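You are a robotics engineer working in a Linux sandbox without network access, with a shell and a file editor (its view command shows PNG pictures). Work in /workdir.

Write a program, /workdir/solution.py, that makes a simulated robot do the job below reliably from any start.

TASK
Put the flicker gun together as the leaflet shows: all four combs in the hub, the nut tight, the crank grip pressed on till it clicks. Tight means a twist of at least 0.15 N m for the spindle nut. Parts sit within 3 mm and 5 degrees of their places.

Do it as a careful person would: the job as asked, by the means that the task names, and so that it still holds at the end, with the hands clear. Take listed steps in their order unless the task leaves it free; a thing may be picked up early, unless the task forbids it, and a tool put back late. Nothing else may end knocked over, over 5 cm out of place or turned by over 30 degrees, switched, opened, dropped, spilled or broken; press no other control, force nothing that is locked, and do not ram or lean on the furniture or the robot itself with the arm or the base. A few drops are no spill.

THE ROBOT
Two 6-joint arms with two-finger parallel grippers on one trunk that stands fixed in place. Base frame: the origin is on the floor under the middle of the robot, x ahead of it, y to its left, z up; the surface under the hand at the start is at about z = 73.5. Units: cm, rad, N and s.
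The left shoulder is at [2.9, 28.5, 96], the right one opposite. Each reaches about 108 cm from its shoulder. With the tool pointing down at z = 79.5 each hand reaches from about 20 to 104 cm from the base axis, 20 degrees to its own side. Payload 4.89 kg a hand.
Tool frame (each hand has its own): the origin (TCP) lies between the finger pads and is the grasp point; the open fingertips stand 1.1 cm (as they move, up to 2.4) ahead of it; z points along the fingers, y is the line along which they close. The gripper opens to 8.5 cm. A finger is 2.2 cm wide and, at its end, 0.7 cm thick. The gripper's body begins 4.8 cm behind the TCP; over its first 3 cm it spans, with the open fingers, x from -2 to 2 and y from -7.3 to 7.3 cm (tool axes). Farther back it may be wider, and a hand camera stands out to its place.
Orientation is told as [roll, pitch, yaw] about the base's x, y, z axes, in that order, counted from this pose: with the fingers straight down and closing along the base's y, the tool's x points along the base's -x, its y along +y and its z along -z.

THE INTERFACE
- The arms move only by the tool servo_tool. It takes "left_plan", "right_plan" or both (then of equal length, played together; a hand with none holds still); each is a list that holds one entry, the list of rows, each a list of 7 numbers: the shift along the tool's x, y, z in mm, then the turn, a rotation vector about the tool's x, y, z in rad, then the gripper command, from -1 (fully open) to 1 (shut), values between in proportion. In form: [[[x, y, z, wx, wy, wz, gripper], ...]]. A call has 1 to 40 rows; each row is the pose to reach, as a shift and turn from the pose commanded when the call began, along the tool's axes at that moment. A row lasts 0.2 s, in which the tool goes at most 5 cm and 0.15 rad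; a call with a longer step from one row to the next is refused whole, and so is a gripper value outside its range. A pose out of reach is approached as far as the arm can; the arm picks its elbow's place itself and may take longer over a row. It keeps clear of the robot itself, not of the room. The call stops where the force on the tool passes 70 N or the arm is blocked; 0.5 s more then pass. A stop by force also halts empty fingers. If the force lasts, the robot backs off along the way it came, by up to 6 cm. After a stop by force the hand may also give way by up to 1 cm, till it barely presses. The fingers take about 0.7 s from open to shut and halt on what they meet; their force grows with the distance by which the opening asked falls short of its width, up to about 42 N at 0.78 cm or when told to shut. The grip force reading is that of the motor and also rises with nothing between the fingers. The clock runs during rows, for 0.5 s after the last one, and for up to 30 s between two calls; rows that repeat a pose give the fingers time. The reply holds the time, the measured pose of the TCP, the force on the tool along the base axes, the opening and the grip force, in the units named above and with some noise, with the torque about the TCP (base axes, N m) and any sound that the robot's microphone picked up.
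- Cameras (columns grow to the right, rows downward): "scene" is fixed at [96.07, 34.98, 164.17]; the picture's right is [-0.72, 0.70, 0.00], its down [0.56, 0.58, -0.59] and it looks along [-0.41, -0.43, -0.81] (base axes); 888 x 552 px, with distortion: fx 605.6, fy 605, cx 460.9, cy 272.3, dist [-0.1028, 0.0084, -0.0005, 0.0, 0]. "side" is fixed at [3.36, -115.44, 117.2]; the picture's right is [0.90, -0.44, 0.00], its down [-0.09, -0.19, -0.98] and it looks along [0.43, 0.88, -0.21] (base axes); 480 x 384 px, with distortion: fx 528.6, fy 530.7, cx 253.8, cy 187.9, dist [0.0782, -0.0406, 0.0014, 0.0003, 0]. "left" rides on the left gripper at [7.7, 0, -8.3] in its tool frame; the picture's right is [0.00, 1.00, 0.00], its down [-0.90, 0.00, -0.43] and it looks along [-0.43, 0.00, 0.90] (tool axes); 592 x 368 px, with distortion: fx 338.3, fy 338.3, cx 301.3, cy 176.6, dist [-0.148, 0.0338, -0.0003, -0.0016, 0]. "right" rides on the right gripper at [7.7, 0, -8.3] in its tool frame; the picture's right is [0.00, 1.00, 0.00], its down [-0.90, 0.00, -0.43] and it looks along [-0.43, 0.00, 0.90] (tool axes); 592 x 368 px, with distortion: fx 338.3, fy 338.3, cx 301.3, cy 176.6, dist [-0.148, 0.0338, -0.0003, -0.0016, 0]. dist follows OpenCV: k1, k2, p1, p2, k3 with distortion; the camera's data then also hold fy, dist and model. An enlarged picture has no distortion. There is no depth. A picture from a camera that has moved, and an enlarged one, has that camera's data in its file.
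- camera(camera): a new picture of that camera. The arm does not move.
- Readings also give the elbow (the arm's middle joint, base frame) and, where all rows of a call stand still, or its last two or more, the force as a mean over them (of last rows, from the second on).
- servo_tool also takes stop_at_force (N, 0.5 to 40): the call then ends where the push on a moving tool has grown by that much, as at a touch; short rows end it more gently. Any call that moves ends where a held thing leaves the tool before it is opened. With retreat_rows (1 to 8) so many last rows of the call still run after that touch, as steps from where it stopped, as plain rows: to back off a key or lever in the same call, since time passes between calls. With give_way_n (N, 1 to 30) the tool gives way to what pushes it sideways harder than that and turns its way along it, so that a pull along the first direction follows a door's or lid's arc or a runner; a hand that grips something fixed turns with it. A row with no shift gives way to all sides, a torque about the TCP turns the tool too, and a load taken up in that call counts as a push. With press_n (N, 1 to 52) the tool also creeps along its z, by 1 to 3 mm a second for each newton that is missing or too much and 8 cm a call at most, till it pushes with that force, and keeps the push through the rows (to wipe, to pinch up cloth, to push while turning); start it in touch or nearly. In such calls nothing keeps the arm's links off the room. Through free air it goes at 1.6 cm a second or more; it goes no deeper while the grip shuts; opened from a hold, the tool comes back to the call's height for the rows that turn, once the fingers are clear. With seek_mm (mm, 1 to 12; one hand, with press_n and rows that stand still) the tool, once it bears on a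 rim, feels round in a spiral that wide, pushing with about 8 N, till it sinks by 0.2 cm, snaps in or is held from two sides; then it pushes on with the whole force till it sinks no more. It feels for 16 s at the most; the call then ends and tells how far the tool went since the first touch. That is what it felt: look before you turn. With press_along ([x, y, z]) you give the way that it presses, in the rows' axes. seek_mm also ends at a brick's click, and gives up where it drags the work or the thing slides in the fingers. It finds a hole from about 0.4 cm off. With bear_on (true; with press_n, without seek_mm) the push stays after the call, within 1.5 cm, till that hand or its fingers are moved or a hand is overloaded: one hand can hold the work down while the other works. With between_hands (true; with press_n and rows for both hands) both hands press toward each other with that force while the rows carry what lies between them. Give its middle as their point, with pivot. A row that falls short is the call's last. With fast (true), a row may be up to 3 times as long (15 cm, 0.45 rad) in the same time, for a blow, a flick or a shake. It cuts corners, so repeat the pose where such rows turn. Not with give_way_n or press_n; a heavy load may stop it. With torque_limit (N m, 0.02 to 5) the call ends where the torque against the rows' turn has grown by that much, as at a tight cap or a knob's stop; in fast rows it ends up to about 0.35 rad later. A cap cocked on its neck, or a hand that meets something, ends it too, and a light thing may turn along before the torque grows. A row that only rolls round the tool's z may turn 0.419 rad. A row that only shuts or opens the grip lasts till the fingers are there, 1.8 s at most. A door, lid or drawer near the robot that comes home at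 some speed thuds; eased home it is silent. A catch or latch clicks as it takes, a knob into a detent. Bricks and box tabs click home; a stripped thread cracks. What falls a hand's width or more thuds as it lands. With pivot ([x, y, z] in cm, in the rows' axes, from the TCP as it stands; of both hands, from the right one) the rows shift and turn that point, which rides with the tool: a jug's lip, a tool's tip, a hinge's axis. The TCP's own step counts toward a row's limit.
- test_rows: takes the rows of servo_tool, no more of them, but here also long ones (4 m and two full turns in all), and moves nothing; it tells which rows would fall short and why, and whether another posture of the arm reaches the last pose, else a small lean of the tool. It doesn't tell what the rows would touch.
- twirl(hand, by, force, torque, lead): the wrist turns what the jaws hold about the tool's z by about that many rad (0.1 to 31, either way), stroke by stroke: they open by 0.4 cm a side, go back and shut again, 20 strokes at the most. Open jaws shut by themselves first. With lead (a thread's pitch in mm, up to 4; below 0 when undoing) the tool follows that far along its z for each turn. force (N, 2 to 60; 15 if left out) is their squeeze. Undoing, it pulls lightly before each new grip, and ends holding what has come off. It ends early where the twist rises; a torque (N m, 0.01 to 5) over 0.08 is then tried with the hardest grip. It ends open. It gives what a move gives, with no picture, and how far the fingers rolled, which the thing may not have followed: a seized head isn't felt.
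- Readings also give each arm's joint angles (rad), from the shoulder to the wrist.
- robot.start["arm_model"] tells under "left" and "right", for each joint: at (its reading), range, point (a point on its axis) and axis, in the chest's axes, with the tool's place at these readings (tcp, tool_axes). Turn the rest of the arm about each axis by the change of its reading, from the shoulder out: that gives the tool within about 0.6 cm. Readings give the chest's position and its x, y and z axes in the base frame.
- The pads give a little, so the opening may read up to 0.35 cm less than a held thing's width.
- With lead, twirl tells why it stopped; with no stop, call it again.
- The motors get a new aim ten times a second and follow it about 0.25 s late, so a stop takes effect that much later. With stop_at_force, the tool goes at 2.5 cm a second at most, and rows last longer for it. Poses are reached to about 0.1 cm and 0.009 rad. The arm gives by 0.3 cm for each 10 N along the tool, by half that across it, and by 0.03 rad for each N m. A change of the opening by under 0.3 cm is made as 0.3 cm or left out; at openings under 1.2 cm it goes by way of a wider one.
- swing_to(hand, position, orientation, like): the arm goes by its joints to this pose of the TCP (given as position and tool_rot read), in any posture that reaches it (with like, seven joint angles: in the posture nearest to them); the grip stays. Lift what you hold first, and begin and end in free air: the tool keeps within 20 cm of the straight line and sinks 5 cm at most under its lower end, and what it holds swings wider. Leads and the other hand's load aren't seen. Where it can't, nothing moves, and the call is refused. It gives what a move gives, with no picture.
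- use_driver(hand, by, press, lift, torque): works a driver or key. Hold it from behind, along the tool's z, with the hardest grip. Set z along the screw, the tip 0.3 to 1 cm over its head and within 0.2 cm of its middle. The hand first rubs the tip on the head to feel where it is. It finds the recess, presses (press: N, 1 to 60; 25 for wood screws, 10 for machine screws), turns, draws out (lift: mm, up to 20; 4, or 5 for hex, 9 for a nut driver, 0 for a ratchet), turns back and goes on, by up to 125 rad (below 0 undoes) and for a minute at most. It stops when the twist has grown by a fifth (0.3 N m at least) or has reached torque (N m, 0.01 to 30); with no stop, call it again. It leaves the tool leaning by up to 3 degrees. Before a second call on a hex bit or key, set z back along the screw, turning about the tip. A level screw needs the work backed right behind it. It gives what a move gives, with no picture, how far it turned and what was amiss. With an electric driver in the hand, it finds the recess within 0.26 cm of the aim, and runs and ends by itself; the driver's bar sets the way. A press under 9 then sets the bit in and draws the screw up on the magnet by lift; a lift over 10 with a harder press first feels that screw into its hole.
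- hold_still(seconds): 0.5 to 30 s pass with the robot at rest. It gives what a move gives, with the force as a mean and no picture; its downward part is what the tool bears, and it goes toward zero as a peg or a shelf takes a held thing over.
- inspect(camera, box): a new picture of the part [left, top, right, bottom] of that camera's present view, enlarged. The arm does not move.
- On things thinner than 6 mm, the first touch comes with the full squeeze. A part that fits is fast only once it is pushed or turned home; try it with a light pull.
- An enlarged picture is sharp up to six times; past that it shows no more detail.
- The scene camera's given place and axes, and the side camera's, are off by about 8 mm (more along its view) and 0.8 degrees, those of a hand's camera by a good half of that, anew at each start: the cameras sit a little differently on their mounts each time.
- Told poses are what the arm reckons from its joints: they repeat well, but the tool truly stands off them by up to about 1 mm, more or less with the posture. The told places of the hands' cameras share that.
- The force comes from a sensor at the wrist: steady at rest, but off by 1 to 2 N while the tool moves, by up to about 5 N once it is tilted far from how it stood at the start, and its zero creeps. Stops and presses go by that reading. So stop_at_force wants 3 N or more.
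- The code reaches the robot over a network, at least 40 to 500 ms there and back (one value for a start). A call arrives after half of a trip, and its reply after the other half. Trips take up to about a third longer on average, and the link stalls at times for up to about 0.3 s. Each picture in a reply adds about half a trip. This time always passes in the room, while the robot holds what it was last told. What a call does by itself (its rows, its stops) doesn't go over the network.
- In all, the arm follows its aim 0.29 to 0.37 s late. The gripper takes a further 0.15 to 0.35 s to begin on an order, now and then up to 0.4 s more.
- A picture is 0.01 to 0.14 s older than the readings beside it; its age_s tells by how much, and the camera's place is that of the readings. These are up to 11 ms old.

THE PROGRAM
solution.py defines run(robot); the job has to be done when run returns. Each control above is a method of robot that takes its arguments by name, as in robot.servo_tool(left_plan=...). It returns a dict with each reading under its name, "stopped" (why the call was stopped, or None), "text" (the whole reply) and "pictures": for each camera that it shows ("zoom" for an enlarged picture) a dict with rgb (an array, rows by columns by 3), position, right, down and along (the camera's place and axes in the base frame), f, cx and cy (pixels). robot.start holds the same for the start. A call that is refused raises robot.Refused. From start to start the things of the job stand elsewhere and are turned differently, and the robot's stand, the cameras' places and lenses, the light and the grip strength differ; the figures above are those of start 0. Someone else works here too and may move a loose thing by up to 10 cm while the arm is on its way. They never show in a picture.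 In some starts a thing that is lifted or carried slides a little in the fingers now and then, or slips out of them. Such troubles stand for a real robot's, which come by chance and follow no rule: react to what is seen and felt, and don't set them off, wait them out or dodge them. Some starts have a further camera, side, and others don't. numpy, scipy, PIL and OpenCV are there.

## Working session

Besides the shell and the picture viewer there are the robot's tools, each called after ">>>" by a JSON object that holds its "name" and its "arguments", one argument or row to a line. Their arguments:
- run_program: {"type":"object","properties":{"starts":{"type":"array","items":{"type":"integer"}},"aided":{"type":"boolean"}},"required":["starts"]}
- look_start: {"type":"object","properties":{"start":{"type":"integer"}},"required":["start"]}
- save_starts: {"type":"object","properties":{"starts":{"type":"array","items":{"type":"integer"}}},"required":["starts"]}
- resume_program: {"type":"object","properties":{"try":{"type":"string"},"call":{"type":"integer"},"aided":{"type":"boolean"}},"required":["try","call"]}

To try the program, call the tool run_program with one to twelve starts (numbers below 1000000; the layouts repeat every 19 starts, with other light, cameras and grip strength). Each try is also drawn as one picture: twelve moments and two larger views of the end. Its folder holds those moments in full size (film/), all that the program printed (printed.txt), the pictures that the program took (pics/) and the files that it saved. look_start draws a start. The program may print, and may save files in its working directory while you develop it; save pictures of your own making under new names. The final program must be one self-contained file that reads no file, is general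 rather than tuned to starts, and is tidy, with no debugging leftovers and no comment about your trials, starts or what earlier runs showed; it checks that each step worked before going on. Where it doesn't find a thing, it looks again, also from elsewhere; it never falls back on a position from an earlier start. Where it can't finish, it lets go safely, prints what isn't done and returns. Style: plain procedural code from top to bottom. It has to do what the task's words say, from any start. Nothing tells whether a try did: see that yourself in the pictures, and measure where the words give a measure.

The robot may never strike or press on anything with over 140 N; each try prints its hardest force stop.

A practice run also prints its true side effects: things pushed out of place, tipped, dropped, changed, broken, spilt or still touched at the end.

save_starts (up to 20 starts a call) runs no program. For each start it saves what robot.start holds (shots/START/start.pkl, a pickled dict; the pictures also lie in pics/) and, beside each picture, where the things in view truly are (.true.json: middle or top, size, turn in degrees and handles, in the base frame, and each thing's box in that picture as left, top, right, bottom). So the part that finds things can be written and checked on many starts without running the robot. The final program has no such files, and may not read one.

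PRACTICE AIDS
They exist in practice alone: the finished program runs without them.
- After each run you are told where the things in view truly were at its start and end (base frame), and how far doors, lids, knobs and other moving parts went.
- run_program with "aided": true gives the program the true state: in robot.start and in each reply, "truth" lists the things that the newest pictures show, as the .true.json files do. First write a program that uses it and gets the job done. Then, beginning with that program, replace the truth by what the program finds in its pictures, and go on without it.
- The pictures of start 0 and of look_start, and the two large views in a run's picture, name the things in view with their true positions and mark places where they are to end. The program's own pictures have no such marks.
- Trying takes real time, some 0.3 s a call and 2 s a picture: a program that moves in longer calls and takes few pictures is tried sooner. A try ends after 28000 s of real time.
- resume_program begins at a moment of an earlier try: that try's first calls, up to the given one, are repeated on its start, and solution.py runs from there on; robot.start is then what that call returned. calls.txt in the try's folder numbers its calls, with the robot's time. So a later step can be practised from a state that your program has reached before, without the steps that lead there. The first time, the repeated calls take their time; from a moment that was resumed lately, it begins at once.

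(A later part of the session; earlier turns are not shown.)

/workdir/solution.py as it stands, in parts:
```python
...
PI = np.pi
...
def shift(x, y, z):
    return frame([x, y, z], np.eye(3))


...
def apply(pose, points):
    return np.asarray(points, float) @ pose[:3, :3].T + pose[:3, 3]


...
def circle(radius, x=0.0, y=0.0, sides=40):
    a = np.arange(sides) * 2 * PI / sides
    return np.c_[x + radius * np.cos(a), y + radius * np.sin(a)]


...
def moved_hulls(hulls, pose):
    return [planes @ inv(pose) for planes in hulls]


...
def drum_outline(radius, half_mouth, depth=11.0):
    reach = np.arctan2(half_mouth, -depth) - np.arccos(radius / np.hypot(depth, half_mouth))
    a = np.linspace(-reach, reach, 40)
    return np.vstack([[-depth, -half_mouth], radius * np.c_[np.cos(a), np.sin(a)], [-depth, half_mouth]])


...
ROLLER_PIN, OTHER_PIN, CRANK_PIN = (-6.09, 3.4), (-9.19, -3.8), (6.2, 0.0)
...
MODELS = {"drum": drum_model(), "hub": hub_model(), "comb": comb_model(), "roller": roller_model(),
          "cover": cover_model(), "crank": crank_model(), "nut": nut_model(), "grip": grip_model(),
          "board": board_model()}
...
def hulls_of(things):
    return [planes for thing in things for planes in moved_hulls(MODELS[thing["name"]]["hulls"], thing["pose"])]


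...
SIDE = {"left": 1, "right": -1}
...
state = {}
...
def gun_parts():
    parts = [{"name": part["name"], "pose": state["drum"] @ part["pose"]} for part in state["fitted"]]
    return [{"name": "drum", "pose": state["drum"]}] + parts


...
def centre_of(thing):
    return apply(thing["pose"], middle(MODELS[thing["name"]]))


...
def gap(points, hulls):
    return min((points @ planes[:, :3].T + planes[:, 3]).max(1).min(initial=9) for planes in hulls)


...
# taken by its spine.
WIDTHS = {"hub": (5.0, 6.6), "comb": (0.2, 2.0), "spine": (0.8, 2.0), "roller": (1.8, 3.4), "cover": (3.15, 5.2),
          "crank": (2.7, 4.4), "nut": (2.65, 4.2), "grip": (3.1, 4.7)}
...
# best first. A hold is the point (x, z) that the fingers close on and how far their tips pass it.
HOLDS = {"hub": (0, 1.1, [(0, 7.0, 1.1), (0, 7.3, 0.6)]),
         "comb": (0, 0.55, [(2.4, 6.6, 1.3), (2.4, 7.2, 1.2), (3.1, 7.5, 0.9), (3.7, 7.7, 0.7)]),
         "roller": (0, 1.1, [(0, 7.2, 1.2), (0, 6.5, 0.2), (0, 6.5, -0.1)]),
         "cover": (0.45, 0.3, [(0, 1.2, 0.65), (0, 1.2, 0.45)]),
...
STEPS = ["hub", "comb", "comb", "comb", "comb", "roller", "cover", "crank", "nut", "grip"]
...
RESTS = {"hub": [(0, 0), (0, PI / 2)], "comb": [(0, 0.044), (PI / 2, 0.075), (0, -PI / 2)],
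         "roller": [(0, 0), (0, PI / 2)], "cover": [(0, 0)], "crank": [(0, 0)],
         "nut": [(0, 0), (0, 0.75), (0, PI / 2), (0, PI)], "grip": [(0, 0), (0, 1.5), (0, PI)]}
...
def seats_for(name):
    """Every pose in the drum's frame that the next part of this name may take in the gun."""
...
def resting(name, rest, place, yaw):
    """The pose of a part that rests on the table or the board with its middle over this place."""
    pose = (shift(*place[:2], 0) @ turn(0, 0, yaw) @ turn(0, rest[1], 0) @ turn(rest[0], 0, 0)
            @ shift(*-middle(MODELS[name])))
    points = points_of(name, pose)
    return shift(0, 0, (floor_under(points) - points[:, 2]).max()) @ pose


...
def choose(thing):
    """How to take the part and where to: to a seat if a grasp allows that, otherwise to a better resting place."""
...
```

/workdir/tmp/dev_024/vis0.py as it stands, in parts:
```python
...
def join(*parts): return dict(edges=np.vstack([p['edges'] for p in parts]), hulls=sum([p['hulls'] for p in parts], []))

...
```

```bash
cd /workdir && sed -n 1330,1660p solution.py
```

```text
    """Look at the thing with the chosen hand and shut the fingers on it."""
    name, hand, kind, grasp = thing["name"], choice["hand"], choice["kind"], choice["grasp"]
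    model, (width, opening) = MODELS[name], WIDTHS[kind]
    views = close_views(hand, thing, 1.5)
    pose, quality = match(model, [choice["pose"]], views, (0.6, 0.6, 0.3), FREE * [0.3, 0.3, 0.3, 1, 1, 1])
    if quality < SURE[name] - 0.1:
        raise Trouble(f"the {name} is no longer where it was seen")
    set_opening(hand, opening)
    travel(hand, shift(0, 0, 5) @ pose @ grasp)
    view = behind(look(hand, points_of(name, pose), 0.8), other_things(thing))
    if match(model, [pose], [view], (0, 0, 0), TIGHT)[1] < 0.35:
        raise Trouble(f"the {name} is no longer where it was seen")
    pose = refine(model, pose, views + [view], FREE, (6, 4, 3))
    goal = pose @ grasp
    if not move(hand, shift(0, 0, 2.4) @ goal, 1.0, stop_at_force=8):
        settle(hand, shift(0, 0, 2.4) @ goal, within=0.06)
    depth = tool_pose(hand)[2, 3] - goal[2, 3]
    touched = lower(hand, depth + 0.3 * (kind == "spine"), (depth,), 5)
    if touched and tool_pose(hand)[2, 3] - goal[2, 3] > 0.35:
        state["blocked"] += list(fingertips(goal, opening).T)
        rise(hand, 4)
        raise Trouble(f"a finger met something beside the {name}")
    if touched and kind != "spine":
        rise(hand, 0.1)
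    set_opening(hand, 0)
    in_hand = inv(tool_pose(hand)) @ pose
    off_middle = apply(in_hand @ grasp, [0, 0, 1.5])[1]
    in_hand = shift(0, -off_middle, 0) @ in_hand
    state[hand]["held"] = {"name": name, "kind": kind, "width": width, "as taken": in_hand, "pose": in_hand}
    forget(thing)
    check_width(hand)


def held_pose(hand):
    return tool_pose(hand) @ state[hand]["held"]["pose"]


def lift(hand):
    state[hand]["held"]["from"] = held_pose(hand)
    if rise(hand, 2.5, 0.4, stop_at_force=15):
        del state[hand]["held"]["from"]
        raise Trouble(f"the {state[hand]['held']['name']} doesn't come free")
    check_width(hand)


def release(hand):
    set_opening(hand, max(reading(hand, "width"), state[hand]["held"]["width"]) + 1.1)
    state[hand]["held"] = None
    start = tool_pose(hand)
    backed_off = [start @ shift(0, 0, -distance) for distance in (0.3, 0.8, 1.5)]
    follow(hand, backed_off + [shift(0, 0, height) @ backed_off[-1] for height in (1, 2, 3)])


def spun_in_hand(model, pose, views, spin):
    """The pose in the pinch's frame, corrected across the pads and, if it can spin there, about the part's axis."""
    leeway, steps = np.array([0.002, 0.002, spin, 0.005, 0.03, 0.005]), range(-6, 7) if spin > 0.01 else [0]
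    guesses = [shift(0, y, 0) @ pose @ turn(0, 0, 0.04 * k) for y in (-0.1, 0, 0.1) for k in steps]
    return max((refine(model, guess, views, leeway, (5, 3)) for guess in guesses),
               key=lambda spun: mean_support(model, spun, views) - 2 * heading(inv(pose) @ spun) ** 2)


def seen_in_hand(held, views):
    """The held part's pose in the tool frame, allowing that it has slid or swung between the pads; and its support."""
    model, kind, axis = MODELS[held["name"]], held["kind"], held["as taken"][:3, 2]
    across = unit(np.cross([0, 1, 0], axis))
    pinch = frame([0, 0, fingertip(held["width"]) - 1], np.c_[across, np.cross(axis, across), axis])
    views = [{**view, "camera": inv(view["tool"] @ pinch) @ view["camera"],
              "blockers": moved_hulls(view["blockers"], inv(view["tool"] @ pinch))} for view in views]
    spin, swing = 0.1 if kind in ("hub", "spine", "cover", "crank") else 0.002, 0.02 if kind == "nut" else 0.05
    taken = inv(pinch) @ held["as taken"]
    pose = spun_in_hand(model, taken, views, spin)
    model, found = {"comb": SPINE_ENDS, "spine": COMB_RIM}.get(kind, model), []
    for slide in np.arange(-0.2, 2.5, 0.2):
        leeway = np.array([0.005, swing, spin, 0.1 if kind == "spine" else 0.007 + 0.03 * abs(slide), 0.02, 0.2])
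        for angle in np.linspace(-0.21, 0.21, 15):
            slid = refine(model, shift(0, 0, -slide) @ turn(0, angle, 0) @ pose, views, leeway, (5, 3), np.zeros(3))
            score = mean_support(model, slid, views) - 0.03 * abs(slide) - (0.1 * angle / swing) ** 2
            found.append((score + (0.5 * mean_support(SPINE_FOOT, slid, views) if kind == "comb" else 0), slid, leeway))
    _, pose, leeway = max(found, key=lambda entry: entry[0])
    pose = refine(model, pose, views, leeway, (3, 3), np.zeros(3))
    quality = mean_support(model, pose, views)
    if kind != "comb":
        leeway = np.array([0.005, swing, spin, 0.1, 0.1, 0.2])
        other, better = match(model, [pose, taken], views, (0.6, 0.2, 0.9), leeway)
        if better > quality + 0.03:
            pose, quality = other, better
    return pinch @ pose, quality


def carry(hand, goal):
    """Bring the held part over the goal and see, against two backgrounds, how it sits in the hand."""
    held, views = state[hand]["held"], []
    height = ceiling() - points_of(held["name"], goal)[:, 2].min()
    shown = box(-0.4, 0.4, -0.4, 0.4, -0.8, 8.4) if held["name"] == "comb" else MODELS[held["name"]]["edges"][::5, :3]
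    for offset in ((-1.5, 1.5 * SIDE[hand], height), (0, 0, height)):
        travel(hand, shift(*offset) @ goal @ inv(held["pose"]))
        check_width(hand)
        views.append(look(hand, apply(held_pose(hand), shown), 0.8))
    pose, quality = seen_in_hand(held, views)
    if quality > 0.25:
        held["pose"] = pose


def check_seat(hand, seat):
    """Look at the seat past the held part, and correct the drum's pose by what shows there."""
    model, name = gun_model(), state[hand]["held"]["name"]
    view = look(hand, apply(state["drum"] @ seat, [0, 0, ENTRIES[name][-1]]), 4.0)
    view = behind(view, [{"name": name, "pose": view["tool"] @ state[hand]["held"]["pose"]}])
    if visible_edges(model, state["drum"], view)[3].sum() > 200:
        leeway = np.array([1e-5, 1e-5, 0.002, 0.1, 0.1, 0.003])
        drum, quality = match(model, [state["drum"]], [view], (0.3, 0.3, 0), leeway)
        if quality < 0.3:
            raise Trouble("the gun is no longer where it was seen")
        state["drum"] = drum


def sink(hand, goal, entries, home):
    """Lower the held part until it is home or sinks no more, and give its height over the goal."""
    while True:
        before = held_pose(hand)[2, 3] - goal[2, 3]
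        if not lower(hand, before + 2.0, [before - entry for entry in (*entries, 0)], 6):
            raise Trouble(f"the {state[hand]['held']['name']} meets nothing where it should come to rest")
        height = held_pose(hand)[2, 3] - goal[2, 3]
        if height < min(home, 1.0) or before - height < 0.12:
            return height


def insert(hand, goal, entries, home, tries):
    """Slide the held part down to the goal; where it catches, lift it and try a little aside. Says if it got there."""
    in_hand, height = state[hand]["held"]["pose"], entries[0] + 0.6
    rings = [(0, 0)] + [(0.085 * ring, k * PI / (3 * ring)) for ring in (1, 2) for k in range(6 * ring)]
    if move(hand, shift(0, 0, height) @ goal @ inv(in_hand), 0.5, stop_at_force=8):
        return False
    for count, (radius, angle) in enumerate(rings[:tries]):
        twist = turn(0, 0, 0.03 * (0, 1, -1)[count % 3])
        aim = shift(radius * np.cos(angle), radius * np.sin(angle), height) @ goal @ twist
        settle(hand, aim @ inv(in_hand), in_hand[:3, 3])
        height = sink(hand, goal, entries, home)
        if height < home:
            return True
        height += 0.3
        rise(hand, 0.3)
    return False


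def set_down(hand, goal):
    """Stand or lay the held part at this pose, and let go once it is borne."""
    carry(hand, goal)
    if not insert(hand, goal, (1.8, 0.3) if state[hand]["held"]["width"] < 0.5 else (0.3,), 0.8, 7):
        lower(hand, 20, (0.3,), 4)
    release(hand)


def put_on(hand, seat):
    """Carry the held part over its seat, given in the drum's frame, and slide it on."""
    name = state[hand]["held"]["name"]
    for tries in (7, 7, 19):
        carry(hand, state["drum"] @ seat)
        check_seat(hand, seat)
        if insert(hand, state["drum"] @ seat, ENTRIES[name], HOME[name], tries):
            return
        if rise(hand, max(ceiling() - held_pose(hand)[2, 3], 0), 0.5, stop_at_force=12):
            del state[hand]["held"]["from"]
            break
    raise Trouble(f"the {name} catches on its way to its seat")


def square_up(hand):
    """Turn the hub back to the middle of its play by the comb that is held in it, and leave the comb straight."""
    comb, in_hand = held_pose(hand), state[hand]["held"]["pose"]
    straight = comb @ turn(0, 0, -wrap(heading(inv(state["drum"]) @ comb), PI / 2))
    aside = apply(inv(straight), state["drum"][:3, 3])[1]
    for past in (-np.sign(hub_twist()) * SLOT_PLAY, 0):
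        settle(hand, straight @ shift(0, aside + past, 0) @ inv(in_hand), in_hand[:3, 3])


def screw_on(hand):
    state[hand]["grip"] = None
    for _ in range(5):
        stopped = call("twirl", hand=hand, by=12, force=20, lead=1.0, torque=0.25)["stopped"]
        if stopped:
            break
    if "torque" not in str(stopped):
        raise Trouble(f"the nut doesn't come tight: {stopped or 'it turns on and on'}")
    state["tight"] = True


def press_on(hand):
    for force in (15, 30, 42, 52):
        if not state["clicked"]:
            follow(hand, [tool_pose(hand)] * 8, press_n=force, press_along=(-tool_pose(hand)[2, :3]).tolist())
    if not state["clicked"]:
        raise Trouble("the grip doesn't click on")


def choose(thing):
    """How to take the part and where to: to a seat if a grasp allows that, otherwise to a better resting place."""
    name = thing["name"]
    seats = [state["drum"] @ seat for seat in ([thing["seat"]] if "seat" in thing else seats_for(name))]
    choice = plan_either_end(thing, seats, ENTRIES[name][0] + 0.5, name == "nut")
    if choice:
        return {**choice, "seat": inv(state["drum"]) @ choice["goal"]}
    place = free_place()
    for rest in [] if "seat" in thing else RESTS[name]:
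        choice = plan_either_end(thing, [resting(name, rest, place, k * PI / 12) for k in range(24)], 5)
        if choice:
            return choice
    raise Trouble(f"no grasp on the {name} is within reach")


def place_part(thing):
    """Take the part to its seat, by way of a resting place if need be, and make it fast."""
    name = thing["name"]
    for _ in range(3):
        choice = choose(thing)
        hand = choice["hand"]
        if state["looked_with"] != hand:
            inspect_gun(hand)
        take(thing, choice)
        if "seat" in choice:
            break
        lift(hand)
        set_down(hand, choice["goal"])
        thing = {"name": name, "pose": choice["goal"]}
        state["loose"].append(thing)
    else:
        raise Trouble(f"no grasp on the {name} lets it be put on")
    if "seat" not in thing or sink(hand, state["drum"] @ choice["seat"], ENTRIES[name], HOME[name]) > HOME[name]:
        state.update(clicked=False, tight=False)
        lift(hand)
        put_on(hand, choice["seat"])
        del state[hand]["held"]["from"]
    if name == "comb" and abs(hub_twist()) > 0.7 * MAX_TWIST:
        square_up(hand)
    if name == "nut":
        screw_on(hand)
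    if name == "grip":
        press_on(hand)
    release(hand)


def is_done(thing):
    """Whether the part is seen to be down on its seat, and was made fast if it has to be."""
    if "seat" not in thing:
        return False
    off = inv(state["drum"] @ thing["seat"]) @ thing["pose"]
    fast = {"nut": state["tight"], "grip": state["clicked"]}.get(thing["name"], True)
    return fast and abs(off[2, 3]) < 0.25 and tilt_of(off) < 0.12


def install(name):
    """Put the next part of this name on the gun, and see that it is on."""
    things = [thing for thing in state["loose"] if thing["name"] == name]
    if not things:
        raise Trouble(f"the {name} isn't seen")
    thing = max(things, key=lambda thing: ("seat" in thing, centre_of(thing)[2] > TABLE + 8, thing["pose"][0, 3]))
    for _ in range(3):
        if is_done(thing) and (name != "comb" or abs(hub_twist()) < MAX_TWIST):
            break
        place_part(thing)
        thing = find_on_gun(name, inspect_gun(state["looked_with"]))
        if thing is None:
            raise Trouble(f"the {name} isn't seen on the gun")
    if not is_done(thing):
        raise Trouble(f"the {name} isn't seen to be down on its seat")
    forget(thing)
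    state["fitted"].append({"name": name, "pose": seated(inv(state["drum"]) @ thing["pose"], thing["seat"])})


def let_go(hand):
    """Empty the hand: what it has lifted goes back to where it came from, or else down on what is beneath it."""
    held = state[hand]["held"]
    if not held:
        return
    call("hold_still", seconds=1.0)
    if state[hand]["grip"] == 1 and reading(hand, "width") > 0.08:
        if "from" in held:
            set_down(hand, held.pop("from"))
            return
        lower(hand, reading(hand, "position")[2] - TABLE, (0,), 4)
    release(hand)


def assemble(name):
    """Install the part; after any trouble, empty the hands, look at everything afresh and try again."""
    state["blocked"] = []
    for attempt in range(ATTEMPTS):
        try:
            if attempt or not state["fitted"]:
                for hand in SIDE:
                    let_go(hand)
                survey(name)
            install(name)
            return True
        except Trouble as trouble:
            print(f"While fitting the {name}: {trouble}.")
    return False


def withdraw(hand):
    for _ in range(3):
        try:
            let_go(hand)
            park(hand)
            return
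        except Trouble as trouble:
            print(f"While clearing the {hand} hand: {trouble}.")


def begin(robot):
    state.clear()
    state.update(robot=robot, reply=robot.start, loose=[], fitted=[], surveys=0, clicked=False, tight=False)
    for hand in SIDE:
        lens = robot.camera(camera=hand)["pictures"][hand]
        axes = Rotation.from_matrix(np.transpose([lens["right"], lens["down"], lens["along"]])).as_matrix()
        state[hand] = {"grip": -1.0, "held": None, "lens": lens, "shoulder": np.array([6.0, 42.0 * SIDE[hand], 96.0]),
                       "mount": inv(tool_pose(hand)) @ frame(lens["position"], axes), "calibrated": False}


def run(robot):
    begin(robot)
    for name in STEPS:
        if not assemble(name):
            break
    for hand in SIDE:
        withdraw(hand)
    left_over = STEPS[len(state["fitted"]):]
    print("Not fitted: " + ", ".join(left_over) + "." if left_over else "The flicker gun is put together.")
```

```bash
cd /workdir && sed -n 110,135p runs/028_start138/calls.txt | cut -c1-220; ls runs/028_start138/pics | grep png | sort -n | sed -n 44,75p | tr '\n' ' '; ls tmp | head -80; ls dev; ls runs | wc -l
```

```text
110 264.8 s servo_tool
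111 266.9 s servo_tool
112 269.8 s servo_tool
113 271.4 s hold_still
114 273.1 s servo_tool
115 275.0 s servo_tool
116 276.5 s servo_tool
117 280.9 s servo_tool
118 280.9 s inspect
119 283.4 s servo_tool
120 283.5 s inspect
121 285.7 s servo_tool
122 285.8 s inspect
123 289.6 s servo_tool
124 289.7 s inspect
125 291.9 s servo_tool
126 292.1 s inspect
127 294.5 s servo_tool
128 294.6 s inspect
129 298.8 s servo_tool
130 300.9 s servo_tool
131 301.0 s inspect
132 303.5 s servo_tool
133 303.6 s inspect
134 305.8 s servo_tool
135 305.9 s inspect
117_zoom.png 120_zoom.png 124_zoom.png 126_zoom.png 131_zoom.png 144_zoom.png 146_zoom.png 149_zoom.png 151_zoom.png 153_zoom.png 155_zoom.png 159_zoom.png 161_zoom.png 163_zoom.png 166_zoom.png 169_zoom.png 173_zoom.png 177_zoom.png 179_zoom.png 181_zoom.png 186_zoom.png 188_zoom.png 191_zoom.png 194_zoom.png 198_zoom.png 202_zoom.png 205_zoom.png 207_zoom.png 209_zoom.png 212_zoom.png 214_zoom.png 216_zoom.png a
a.py
absent.py
absent2.py
absent3.py
b
brief.py
c.py
c1.txt
c2.txt
cal.py
cal2.py
combfit.py
cv.py
dev_013
dev_018
dev_019
dev_024
drum.pkl
drum.py
drum2.pkl
drum2.py
e.py
e1.py
e2.py
ed.py
evhold.py
fallen.py
fallen2.py
fallen3.py
fallen4.py
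falsepos.py
fin.py
fp0.pkl
fp1.pkl
g.py
h_new.txt
h_new2.txt
h_old.txt
head.py
hold.py
hold2.py
hold_ims.pkl
holdf.py
holds.py
m.png
m2.png
n1.txt
n2.txt
near.py
new_hold.py
new_hold2.py
nutfit.py
nutv.py
o0
o0.txt
o1
o1.txt
o2.txt
ortho.py
ov.py
ov0.png
ov18.png
ov9.png
parts.py
peck.py
plan_test.py
r52.py
r55.py
rank.py
rank2.py
reach.py
reach2.py
rect.py
sight.py
sight2.py
sight3.py
sightf.py
slides.py
sv.py
dbg.py
lib0.py
mk.sh
mos.py
off.py
old
p1_geom.py
p2_fit.py
p3_arm.py
p4_plan.py
p5_see.py
p6_job.py
t4.py
t5.py
t6.py
t7.py
t8.py
t9.py
vis0.py
121
```

```bash
cd /workdir && for d in runs/*; do if [ -f $d/printed.txt ]; then n=$(grep -c slipped $d/printed.txt); f=$(grep -c "Not fitted" $d/printed.txt); if [ $n -gt 0 ] || [ $f -gt 0 ]; then echo "$d slips=$n notfitted=$f $(grep slipped $d/printed.txt | sed 's/While fitting the //; s/:.*//' | tr '\n' ',')"; fi; fi; done | cut -c1-150 | tail -60
```

```text
runs/013_start40 slips=0 notfitted=1 
runs/013_start42 slips=2 notfitted=0 comb,grip,
runs/013_start43 slips=1 notfitted=0 crank,
runs/013_start47 slips=5 notfitted=0 comb,comb,comb,cover,cover,
runs/013_start48 slips=1 notfitted=0 roller,
runs/016_start40 slips=0 notfitted=1 
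runs/016_start44 slips=0 notfitted=1 
runs/017_start40 slips=0 notfitted=1 
runs/017_start44 slips=0 notfitted=1 
runs/018_start50 slips=1 notfitted=0 hub,
runs/018_start54 slips=2 notfitted=0 comb,crank,
runs/018_start55 slips=5 notfitted=0 comb,crank,crank,nut,nut,
runs/018_start60 slips=3 notfitted=0 hub,comb,grip,
runs/019_start65 slips=1 notfitted=0 crank,
runs/019_start67 slips=1 notfitted=0 hub,
runs/019_start69 slips=1 notfitted=0 comb,
runs/019_start70 slips=1 notfitted=0 nut,
runs/019_start71 slips=3 notfitted=0 nut,nut,nut,
runs/019_start73 slips=0 notfitted=1 
runs/023_start12 slips=1 notfitted=0 hub,
runs/023_start74 slips=1 notfitted=0 nut,
runs/024_start100 slips=1 notfitted=1 roller,
runs/024_start102 slips=0 notfitted=1 
runs/024_start103 slips=0 notfitted=1 
runs/024_start104 slips=0 notfitted=1 
runs/024_start105 slips=0 notfitted=1 
runs/024_start106 slips=0 notfitted=1 
runs/024_start108 slips=0 notfitted=1 
runs/024_start95 slips=0 notfitted=1 
runs/024_start96 slips=0 notfitted=1 
runs/024_start97 slips=0 notfitted=1 
runs/024_start98 slips=0 notfitted=1 
runs/024_start99 slips=0 notfitted=1 
runs/025_start100 slips=1 notfitted=1 comb,
runs/025_start102 slips=0 notfitted=1 
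runs/025_start103 slips=2 notfitted=1 comb,comb,
runs/025_start104 slips=1 notfitted=1 hub,
runs/025_start105 slips=0 notfitted=1 
runs/025_start108 slips=0 notfitted=1 
runs/025_start95 slips=1 notfitted=1 hub,
runs/025_start96 slips=0 notfitted=1 
runs/025_start97 slips=0 notfitted=1 
runs/025_start98 slips=0 notfitted=1 
runs/025_start99 slips=0 notfitted=1 
runs/026_start113 slips=1 notfitted=0 cover,
runs/027_start118 slips=1 notfitted=0 crank,
runs/027_start124 slips=4 notfitted=0 comb,comb,cover,cover,
runs/027_start125 slips=1 notfitted=0 roller,
runs/028_start133 slips=4 notfitted=0 comb,cover,cover,grip,
runs/028_start135 slips=1 notfitted=0 comb,
runs/028_start137 slips=1 notfitted=0 comb,
runs/028_start138 slips=1 notfitted=1 hub,
runs/028_start142 slips=1 notfitted=0 comb,
runs/028_start143 slips=1 notfitted=0 crank,
```

```bash
cd /workdir && cat dev/mos.py | head -30; python3 - <<'E'
import cv2, numpy as np, glob
d='runs/028_start138/'
fs=[d+'film/03_270s.png',d+'film/04_422s.png']+[d+'pics/%s_zoom.png'%n for n in (126,131,144,146,149,151,153,155,159,161)]
ims=[cv2.resize(cv2.imread(f),(480,300)) for f in fs]
cv2.imwrite('tmp/m138.png',np.vstack([np.hstack(ims[i:i+3]) for i in range(0,12,3)]))
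E
```

```text
import sys, cv2, numpy as np
out, cols, sc = sys.argv[1], int(sys.argv[2]), float(sys.argv[3])
ims=[]
for f in sys.argv[4:]:
    im=cv2.imread(f)
    if im is None: print('missing',f); continue
    im=cv2.resize(im,None,fx=sc,fy=sc,interpolation=cv2.INTER_CUBIC if sc>1 else cv2.INTER_AREA)
    cv2.putText(im,f.split('/')[-1][:-4] if 'runs' not in f else f.split('/')[1][:3]+' '+f.split('/')[-1][:-4],(4,16),0,0.55,(0,255,255),1)
    ims.append(im)
H=max(i.shape[0] for i in ims); W=max(i.shape[1] for i in ims)
ims=[cv2.copyMakeBorder(i,0,H-i.shape[0],0,W-i.shape[1],0) for i in ims]
while len(ims)%cols: ims.append(ims[0]*0)
cv2.imwrite(out,np.vstack([np.hstack(ims[i:i+cols]) for i in range(0,len(ims),cols)]))
```

View /workdir/tmp/m138.png

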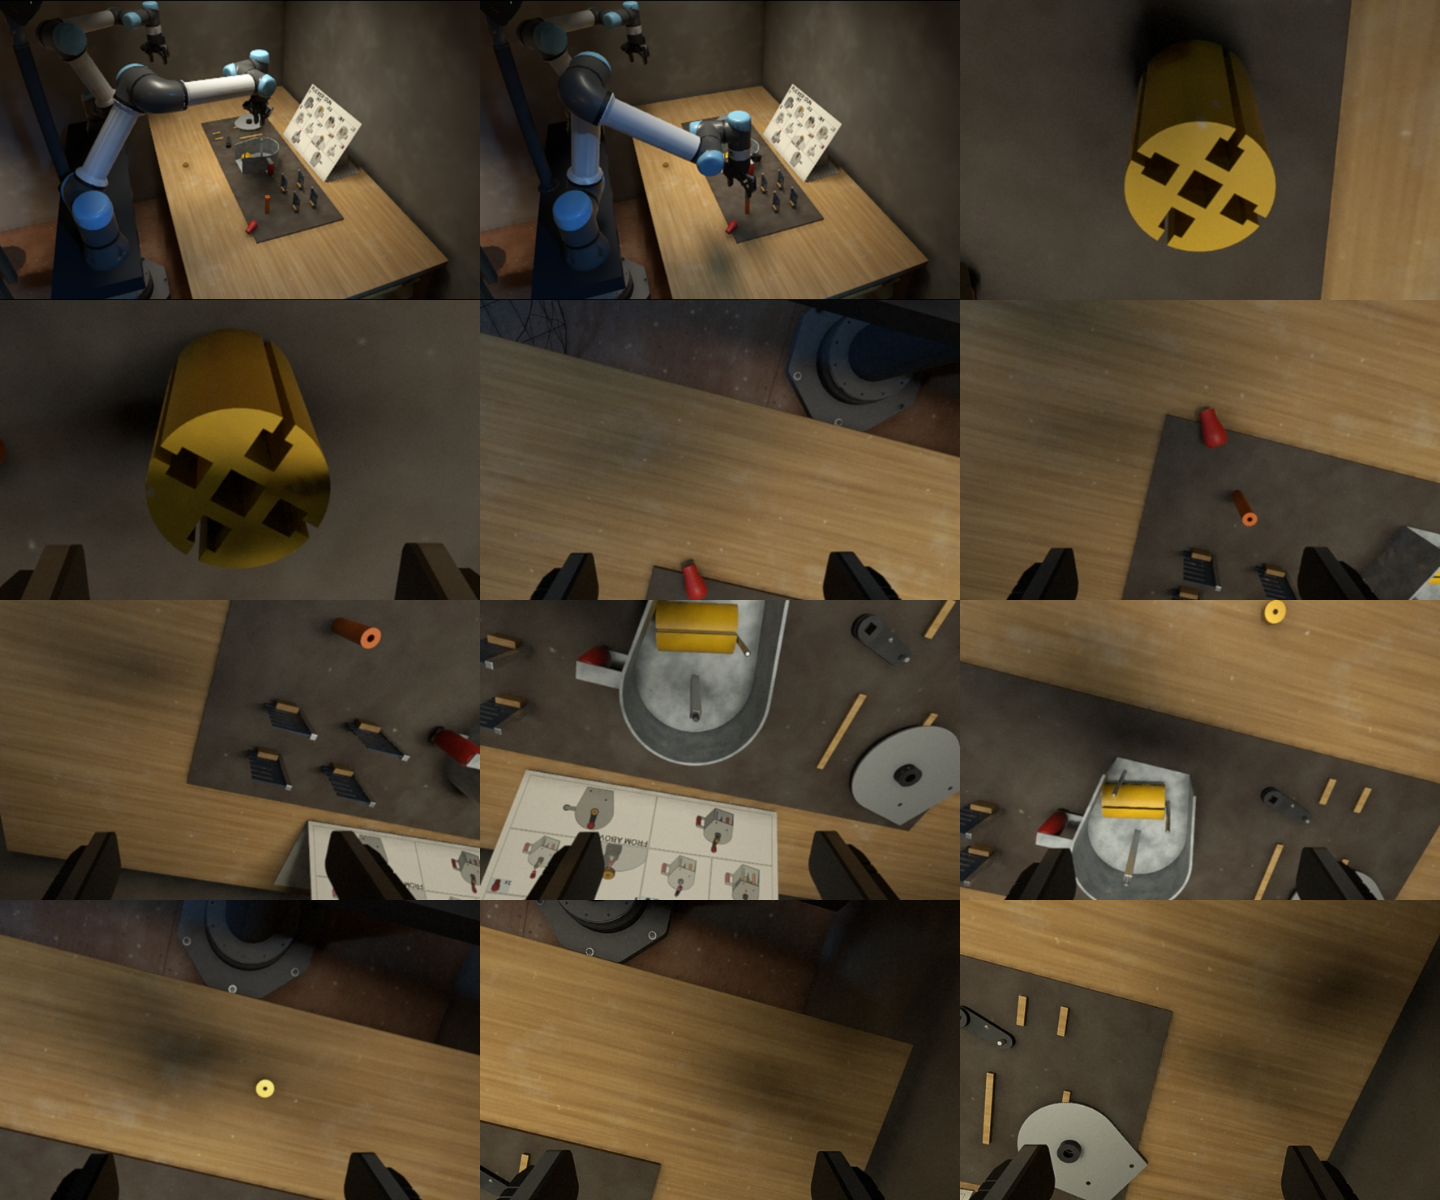

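```bash
cd /workdir && cp -r dev tmp/dev_028 && cat tmp/ed.py && cat tmp/plan_test.py | head -40 && cat dev/dbg.py | head -80
```

```text
def edit(f, pairs):
    f='/workdir/dev/'+f; s=open(f).read()
    for a,b in pairs:
        assert s.count(a)==1,(f,a,s.count(a))
        s=s.replace(a,b)
    open(f,'w').write(s)
import glob
for _f in sorted(glob.glob('/workdir/dev/p[0-9]_*.py')): exec(open(_f).read())
exec(open('/workdir/dev/dbg.py').read())
print({n: len(holds_on(n)[0]) for n in GRASPS})
for s in map(int, sys.argv[1:]):
    st=pickle.load(open(f'/workdir/shots/{s}/start.pkl','rb'))
    state.update(reply=st, loose=[], fitted=[], felt=[])
    for h in SIDE: state[h]={'shoulder':np.array([6.0, 42.0 * SIDE[h], 96.0])}
    seen={(t['name'],tuple(t['centre'])):t for f in glob.glob(f'/workdir/shots/{s}/pics/*.true.json') for t in json.load(open(f))['things']}
    for t in seen.values():
        n=NAMES.get(t['name'])
        if n is None: continue
        if n in('drum','board'): state[n]=true_pose(t)
        else:
            p=true_pose(t)
            if t['tilt']>30: p=p@turned_about(middle(MODELS[n]),0,np.radians(t['tilt']),0)
            state['loose'].append({'name':n,'pose':p})
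    print('start',s)
    for name in STEPS:
        c=[t for t in state['loose'] if t['name']==name]
        if not c: print('missing',name); continue
        thing=max(c,key=lambda t:t['pose'][0,3]); h=nearer_hand(centre_of(thing)); seats=seats_for(name)
        t0=time.process_time(); viewpoints(h, points_of(name,thing['pose']),19,(0.6,0.5),other_things(thing)); print(name,'vp %.1f'%(time.process_time()-t0),end='')
        r=plan_either_end(thing,[state['drum']@x for x in seats],ENTRIES[name][0]+0.5,h,name=='nut')
        state['loose']=[o for o in state['loose'] if o is not thing]; state['fitted'].append({'name':name,'pose':seats[r['seat'] if r else 0]})


import pickle, time, json, sys, traceback
DBG = {'n': 0, 't0': time.time(), 'tag': 'x', 'calls': 0}
NAMES = {'slotted hub':'hub','spring comb':'comb','flick roller':'roller','side cover':'cover','crank':'crank','spindle nut':'nut','crank grip':'grip','gun drum':'drum','flicker gun work board':'board'}
def fmt(T):
    return '[%.2f %.2f %.2f] lean %.1f %.1f head %.1f' % (*T[:3, 3], *np.degrees(lean_of(T[:3, 2]))[:2], np.degrees(heading(T)))
def log(*a):
    with open('log.txt', 'a') as f: print('[%.0f|%.0f|c%d]' % (state['reply']['t'], time.time()-DBG['t0'], DBG['calls']), *a, file=f)
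def true_things(reply=None):
    t = (reply or state['reply']).get('truth') or []
    return t['things'] if isinstance(t, dict) else t
def tr(name, near=None):
    ts = [(t['centre'], t['yaw'], t['tilt']) for t in true_things() if NAMES.get(t['name']) == name]
    return ts if near is None else sorted(ts, key=lambda t: norm(np.array(t[0]) - near))[:1]
def wrapped(f):
    name = f.__name__[2:]; inner = globals()[name]
    globals()[name] = lambda *a, **k: f(inner, *a, **k)
class Spy:
    def __init__(self, robot): self.robot = robot; self.Refused = robot.Refused; self.start = robot.start
    def __getattr__(self, control):
        def f(**k):
            DBG['calls'] += 1; r = getattr(self.robot, control)(**k)
            extra = [l for l in r['text'].split('\n') if not l.startswith(('left', 'right', 'chest', 't:'))]
            if control not in ('inspect', 'camera') and extra and not (len(extra) == 1 and 'changed by as much' in extra[0]): log('   >', control, [l[:200] for l in extra], k.get('press_n', ''))
            return r
        return f
_init = Trouble.__init__
def _trouble(self, text): _init(self, text); log('TROUBLE', text, '<', '<'.join(f.name for f in traceback.extract_stack()[-2:-12:-1] if not f.name.startswith(('w_', '<'))))
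Trouble.__init__ = _trouble
def callers(): return [f.name for f in traceback.extract_stack()[::-1] if not f.name.startswith(('w_', '<', 'callers'))]
@wrapped
def w_look(inner, hand, *a, **k):
    v = inner(hand, *a, **k); DBG['n'] += 1
    caller = [c for c in callers() if c not in ('views_of', 'views_of_gun', 'close_views')][0]
    v['id'] = 'v%03d_%s_%s' % (DBG['n'], DBG['tag'], caller)
    keep = {k: x for k, x in v.items() if k not in ('gx', 'gy', 'maps')}
    keep.update(truth=true_things(), mount=state[hand]['mount'], held=state[hand]['held'], drum=state.get('drum'), board=state.get('board'), fitted=state['fitted'], loose=state['loose'], width=float(reading(hand, 'width')))
    pickle.dump(keep, open(v['id'] + '.pkl', 'wb'))
    return v
def draw(model, pose, views, suffix=''):
    for v in views:
        im = np.ascontiguousarray(v['rgb'][:, :, ::-1])
        for x, y in visible_edges(model, pose, v)[1]: cv2.circle(im, (int(x*16), int(y*16)), 11, (0, 255, 0), -1, cv2.LINE_AA, 4)
        cv2.imwrite(v['id'] + suffix + '.jpg', im)
@wrapped
def w_match(inner, model, guesses, views, *a, **k):
    pose, q = inner(model, guesses, views, *a, **k); cs = callers(); caller = cs[cs[0] == 'match_gun']
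    if views and caller in ('check_seat', 'take', 'inspect_gun', 'find_gun', 'survey'):
        log('  ', caller, next((n for n, m in MODELS.items() if m is model), 'gun'), 'q %.2f' % q, 'change', fmt(inv(guesses[len(guesses)//2 if caller == 'find_gun' else 0]) @ pose), views[-1]['id'][:4])
        draw(model, pose, views)
    return pose, q
@wrapped
def w_search(inner, name, guesses, views, span):
    pose, q = inner(name, guesses, views, span); c = apply(pose, middle(MODELS[name])); draw(MODELS[name], pose, views)
    log('   search', name, 'q %.2f' % q, 'at', apply(guesses[0], middle(MODELS[name])).round(1), 'centre', c.round(2), 'tilt %.0f' % np.degrees(tilt_of(pose)), 'true', tr(name, c), views[-1]['id'][:4] if views else None); return pose, q
@wrapped
def w_choose(inner, thing):
    t = time.process_time(); r = inner(thing)
    def d(T): return 'tilt %.0f str %.1f roll %.2f' % (np.degrees(np.arccos(min(1, -T[2,2]))), wrist(r['hand'], T[:3,3], T[:3,2])[0], wrist_roll(r['hand'], T))
    log('   plan', 'direct' if 'seat' in r else 'RELAY ' + fmt(r['goal']), r['hand'], r['kind'], 'cost %.1f' % r['cost'], 'grasp', fmt(r['grasp'] @ DOWN), '| pick', d(r['pose'] @ r['grasp']), '| put', d(r['goal'] @ r['grasp']), 'cpu %.1f' % (time.process_time()-t)); return r
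@wrapped
def w_lower(inner, hand, depth, slow, force):
    r = inner(hand, depth, slow, force); held = state[hand]['held']
    where = fmt(held_pose(hand) @ inv(DBG['goal']) @ shift(*DBG['goal'][:3, 3]) - shift(*DBG['goal'][:3, 3]) + np.eye(4)) if held and 'goal' in DBG else reading(hand, 'position')
    log('   lower', bool(r), where, 'F', reading(hand, 'ft_force'), 'w', reading(hand, 'width')); return r
@wrapped
def w_sink(inner, hand, goal, *a, **k):
    DBG['goal'] = goal; return inner(hand, goal, *a, **k)
@wrapped
def w_seen_in_hand(inner, held, views):
    t = time.process_time(); pose, q = inner(held, views); model = MODELS[held['name']]; c = apply(views[-1]['tool'] @ pose, middle(model))
    for v in views: draw(model, v['tool'] @ pose, [v])
    log('   hold q %.2f' % q, fmt(inv(held['pose']) @ pose), 'w', reading(views[0]['hand'], 'width'), 'believed', c.round(2), tr(held['name'], c), views[-1]['id'][:4], 'cpu %.0f' % (time.process_time()-t)); return pose, q
@wrapped
def w_measure_part(inner, name, seat, views, others, *a):
    pose, q = inner(name, seat, views, others, *a)
    if a and (q > 0.3 or name != 'comb'): draw(MODELS[name], state['drum'] @ pose, [behind(v, others) for v in views], '_part')
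    if (a and (q > 0.3 or name != 'comb')) or (not a and name == 'hub'): log('   measured' if a else '     again', name, 'q %.2f' % q, fmt(inv(seat) @ pose), tr(name, apply(state['drum'] @ pose, middle(MODELS[name]))) if a else '')
    return pose, q
```

```bash
cd /workdir && cat > tmp/indrum.py <<'E'
import sys, time
src=open(sys.argv[1]).read(); exec(src)
name=sys.argv[2]; N=int(sys.argv[3])
def setup(x=75.5,y=-4):
    state.clear(); state.update(loose=[],fitted=[],blocked=[],surveys=1)
    for h in SIDE: state[h]={'shoulder':np.array([6.0,42.0*SIDE[h],96.0])}
    state['board']=shift(x-0.5,y,74.4); state['drum']=shift(x,y,74.4)
def fit_upto(k):
    for n in STEPS[:k]: state['fitted'].append({'name':n,'pose':seats_for(n)[0]})
rng=np.random.default_rng(0)
def sample(name,rest):
    gun=hulls_of(gun_parts())
    for _ in range(20000):
        p=state['drum'][:3,3]+[rng.uniform(-12,7),rng.uniform(-7,7),0]
        pose=shift(0,0,0.3)@resting(name,rest,p,rng.uniform(0,2*PI))
        pts=apply(pose,MODELS[name]['edges'][:,:3]); loc=apply(inv(state['drum']),pts)
        o=drum_outline(7.55,5.25)
        inside=np.array([cv2.pointPolygonTest(np.float32(np.vstack([[-30,-5.25],o,[-30,5.25]])),(float(a),float(b)),False) for a,b in loc[::3,:2]])
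        if inside.min()<0 or loc[:,0].mean()<-11: continue
        posts=np.vstack([apply(state['drum'],[[x+dx,y+dy,z] for z in np.arange(0.4,8,0.2) for dx,dy in circle(r,sides=8)]) for x,y,r in ((0,0,0.6),(*ROLLER_PIN,0.3),(*OTHER_PIN,0.3))])
        if gap(posts,moved_hulls(MODELS[name]['hulls'],pose))<0 or gap(pts,gun)<0: continue
        return pose
if __name__=='__main__':
  for k in eval(sys.argv[4]):
    setup(); fit_upto(k)
    for rest in RESTS[name][:2]:
        ok=0; t=time.time(); out=[]
        poses=[sample(name,rest) for _ in range(N)]
        if name=='hub' and rest[1]: poses[0]=shift(0,0,0.3)@resting('hub',rest,[69.4,-5.4],PI/2)
        for pose in poses:
            if pose is None: continue
            th={'name':name,'pose':pose}; state['loose']=[th]
            c=(centre_of(th)-state['drum'][:3,3])[:2].round(1)
            try: r=choose(th); ok+=1; out.append('%s:%s'%(c,'D' if 'seat' in r else 'R'))
            except Trouble: out.append('%s:-'%c)
        print(name,k,rest,'ok %d/%d'%(ok,len(out)),'%.0fs'%(time.time()-t),' '.join(out),flush=True)
E
(python3 tmp/indrum.py solution.py hub 14 "[0]" > tmp/i1.txt 2>&1 &  python3 tmp/indrum.py solution.py comb 10 "[1,3]" > tmp/i2.txt 2>&1; wait); cat tmp/i1.txt tmp/i2.txt
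```

```text
hub 0 (0, 0) ok 14/14 21s [ 0.1 -3.2]:D [-0.5  3.2]:D [-6.3 -1.1]:D [-9.6  2.4]:D [-10.    1.8]:D [ 3.6 -0.3]:D [-5.5 -1. ]:D [-1.3 -3.4]:D [3.4 0.8]:D [ 3.6 -1.2]:D [ 0.4 -3.2]:D [-6.1 -3.2]:D [4.7 0.1]:D [0.7 3. ]:D
hub 0 (0, 1.5707963267948966) ok 4/14 25s [-6.1 -1.4]:- [-3.9  1.2]:- [-8.7  1.2]:- [-8.6 -0.4]:D [-5.9 -0.2]:- [-7.5  0.6]:- [-2.5 -2.4]:- [-8.9  0.3]:D [-3.5 -3.2]:- [-10.3  -0.1]:D [-5.8 -0.3]:- [-10.8   0.8]:D [-9.  -0.5]:- [-3.5 -0.9]:-
comb 1 (0, 0.044) ok 3/10 8s [ 0.1 -3.2]:- [-0.5  3.2]:- [-8.7  5.1]:- [-6.3 -1.1]:D [-9.6  2.4]:D [-7.5  5.3]:- [-5.6 -4.9]:- [ 3.1 -3.8]:- [-4.3 -4.2]:D [ 6.  -0.6]:-
comb 1 (1.5707963267948966, 0.075) ok 3/10 15s [-10.6  -0. ]:R [-10.2   1.1]:R [-5.1 -1.2]:- [-9.1  1.3]:- [-8.8  1.1]:- [-6.  -1.7]:- [-10.4  -0.7]:R [-12.   -0.2]:- [-5.2  1. ]:- [-8.6 -0.3]:-
comb 3 (0, 0.044) ok 5/10 9s [-6.2 -1.8]:D [-6.   0.4]:D [ 2.9 -2.9]:- [-7.5  0.6]:D [-2.5 -2.4]:- [ 3.9 -2.5]:- [-2.9 -4.2]:R [-11.2   1.1]:D [ 1.8 -3.3]:- [2.9 2.8]:-
comb 3 (1.5707963267948966, 0.075) ok 7/10 11s [-10.5  -0.6]:- [-11.9   0.2]:R [-9.8 -0.3]:R [-6.8 -0.9]:- [-7.9 -0.3]:- [-8.7  0.3]:R [-9.9  0.9]:R [-10.4   2.5]:R [-9.6  0.6]:R [-10.3   1. ]:R
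```

```bash
cd /workdir && sed 's/"hub": (0, 1.1, \[(0, 7.0, 1.1), (0, 7.3, 0.6)\])/"hub": (0, 1.9, [(0, 7.0, 1.1), (0, 7.3, 0.6), (0, 5.8, 0.4), (0, 4.6, 0.4)])/' solution.py > tmp/va.py && sed 's/"hub": (5.0, 6.6)/"hub": (5.0, 5.8)/' tmp/va.py > tmp/vb.py && (python3 tmp/indrum.py tmp/va.py hub 14 "[0]" > tmp/i1.txt 2>&1 &  python3 tmp/indrum.py tmp/vb.py hub 14 "[0]" > tmp/i2.txt 2>&1; wait); cat tmp/i1.txt tmp/i2.txt
```

```text
hub 0 (0, 0) ok 14/14 18s [ 0.1 -3.2]:D [-0.5  3.2]:D [-6.3 -1.1]:D [-9.6  2.4]:D [-10.    1.8]:D [ 3.6 -0.3]:D [-5.5 -1. ]:D [-1.3 -3.4]:D [3.4 0.8]:D [ 3.6 -1.2]:D [ 0.4 -3.2]:D [-6.1 -3.2]:D [4.7 0.1]:D [0.7 3. ]:D
hub 0 (0, 1.5707963267948966) ok 7/14 89s [-6.1 -1.4]:R [-3.9  1.2]:R [-8.7  1.2]:- [-8.6 -0.4]:D [-5.9 -0.2]:- [-7.5  0.6]:- [-2.5 -2.4]:- [-8.9  0.3]:D [-3.5 -3.2]:- [-10.3  -0.1]:D [-5.8 -0.3]:- [-10.8   0.8]:D [-9.  -0.5]:R [-3.5 -0.9]:-
hub 0 (0, 0) ok 14/14 18s [ 0.1 -3.2]:D [-0.5  3.2]:D [-6.3 -1.1]:D [-9.6  2.4]:D [-10.    1.8]:D [ 3.6 -0.3]:D [-5.5 -1. ]:D [-1.3 -3.4]:D [3.4 0.8]:D [ 3.6 -1.2]:D [ 0.4 -3.2]:D [-6.1 -3.2]:D [4.7 0.1]:D [0.7 3. ]:D
hub 0 (0, 1.5707963267948966) ok 8/14 82s [-6.1 -1.4]:R [-3.9  1.2]:R [-8.7  1.2]:R [-8.6 -0.4]:D [-5.9 -0.2]:- [-7.5  0.6]:- [-2.5 -2.4]:- [-8.9  0.3]:D [-3.5 -3.2]:- [-10.3  -0.1]:D [-5.8 -0.3]:- [-10.8   0.8]:D [-9.  -0.5]:R [-3.5 -0.9]:-
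```

```bash
cd /workdir && sed 's/"roller": (0, 1.1, \[(0, 7.2, 1.2), (0, 6.5, 0.2), (0, 6.5, -0.1)\])/"roller": (0, 1.9, [(0, 7.2, 1.2), (0, 6.5, 0.2), (0, 6.5, -0.1), (0, 4.8, 0.2)])/' tmp/va.py > tmp/vc.py && (python3 tmp/indrum.py solution.py roller 20 "[5]" > tmp/i1.txt 2>&1 &  python3 tmp/indrum.py tmp/vc.py roller 20 "[5]" > tmp/i2.txt 2>&1; wait); cat tmp/i1.txt tmp/i2.txt
```

```text
roller 5 (0, 0) ok 9/20 253s [-6.3 -1.1]:D [-9.6  2.4]:D [-2.8  5.5]:- [-5.2  1. ]:- [ 4.9 -3.8]:- [-5.6 -4.9]:D [ 3.1 -3.8]:D [-4.3 -4.2]:D [-10.    1.8]:D [-3.9  1.7]:- [-4.1  3.3]:- [-5.5 -1. ]:- [-1.3 -3.4]:- [ 4.9 -3.8]:- [-6.5  1.2]:D [-4.2  4.5]:- [-4.3  5.7]:- [ 3.6 -1.2]:- [-10.9  -1.7]:D [-6.1 -3.2]:D
roller 5 (0, 1.5707963267948966) ok 6/20 49s [-10.6  -0. ]:- [-10.2   1.1]:- [-9.9 -1.3]:D [-10.6  -0.3]:D [-9.1  1.3]:- [-10.   -0.7]:R [-4.5 -4.2]:- [-8.8  1.1]:D [-10.6   0.7]:- [-8.9  4.3]:D [-8.5 -1.1]:- [-9.7 -1. ]:- [-4.9 -4. ]:- [-5.   4.8]:- [4.5 0.3]:- [-8.7 -0.1]:- [-6.9 -1.8]:- [-9.8 -0.3]:- [-6.7 -1.3]:- [-9.7 -1.7]:D
roller 5 (0, 0) ok 9/20 347s [-6.3 -1.1]:D [-9.6  2.4]:D [-2.8  5.5]:- [-5.2  1. ]:- [ 4.9 -3.8]:- [-5.6 -4.9]:D [ 3.1 -3.8]:D [-4.3 -4.2]:D [-10.    1.8]:D [-3.9  1.7]:- [-4.1  3.3]:- [-5.5 -1. ]:- [-1.3 -3.4]:- [ 4.9 -3.8]:- [-6.5  1.2]:D [-4.2  4.5]:- [-4.3  5.7]:- [ 3.6 -1.2]:- [-10.9  -1.7]:D [-6.1 -3.2]:D
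roller 5 (0, 1.5707963267948966) ok 11/20 84s [-10.6  -0. ]:R [-10.2   1.1]:R [-9.9 -1.3]:D [-10.6  -0.3]:D [-9.1  1.3]:- [-10.   -0.7]:R [-4.5 -4.2]:- [-8.8  1.1]:D [-10.6   0.7]:R [-8.9  4.3]:D [-8.5 -1.1]:R [-9.7 -1. ]:- [-4.9 -4. ]:- [-5.   4.8]:- [4.5 0.3]:- [-8.7 -0.1]:R [-6.9 -1.8]:- [-9.8 -0.3]:- [-6.7 -1.3]:- [-9.7 -1.7]:D
```

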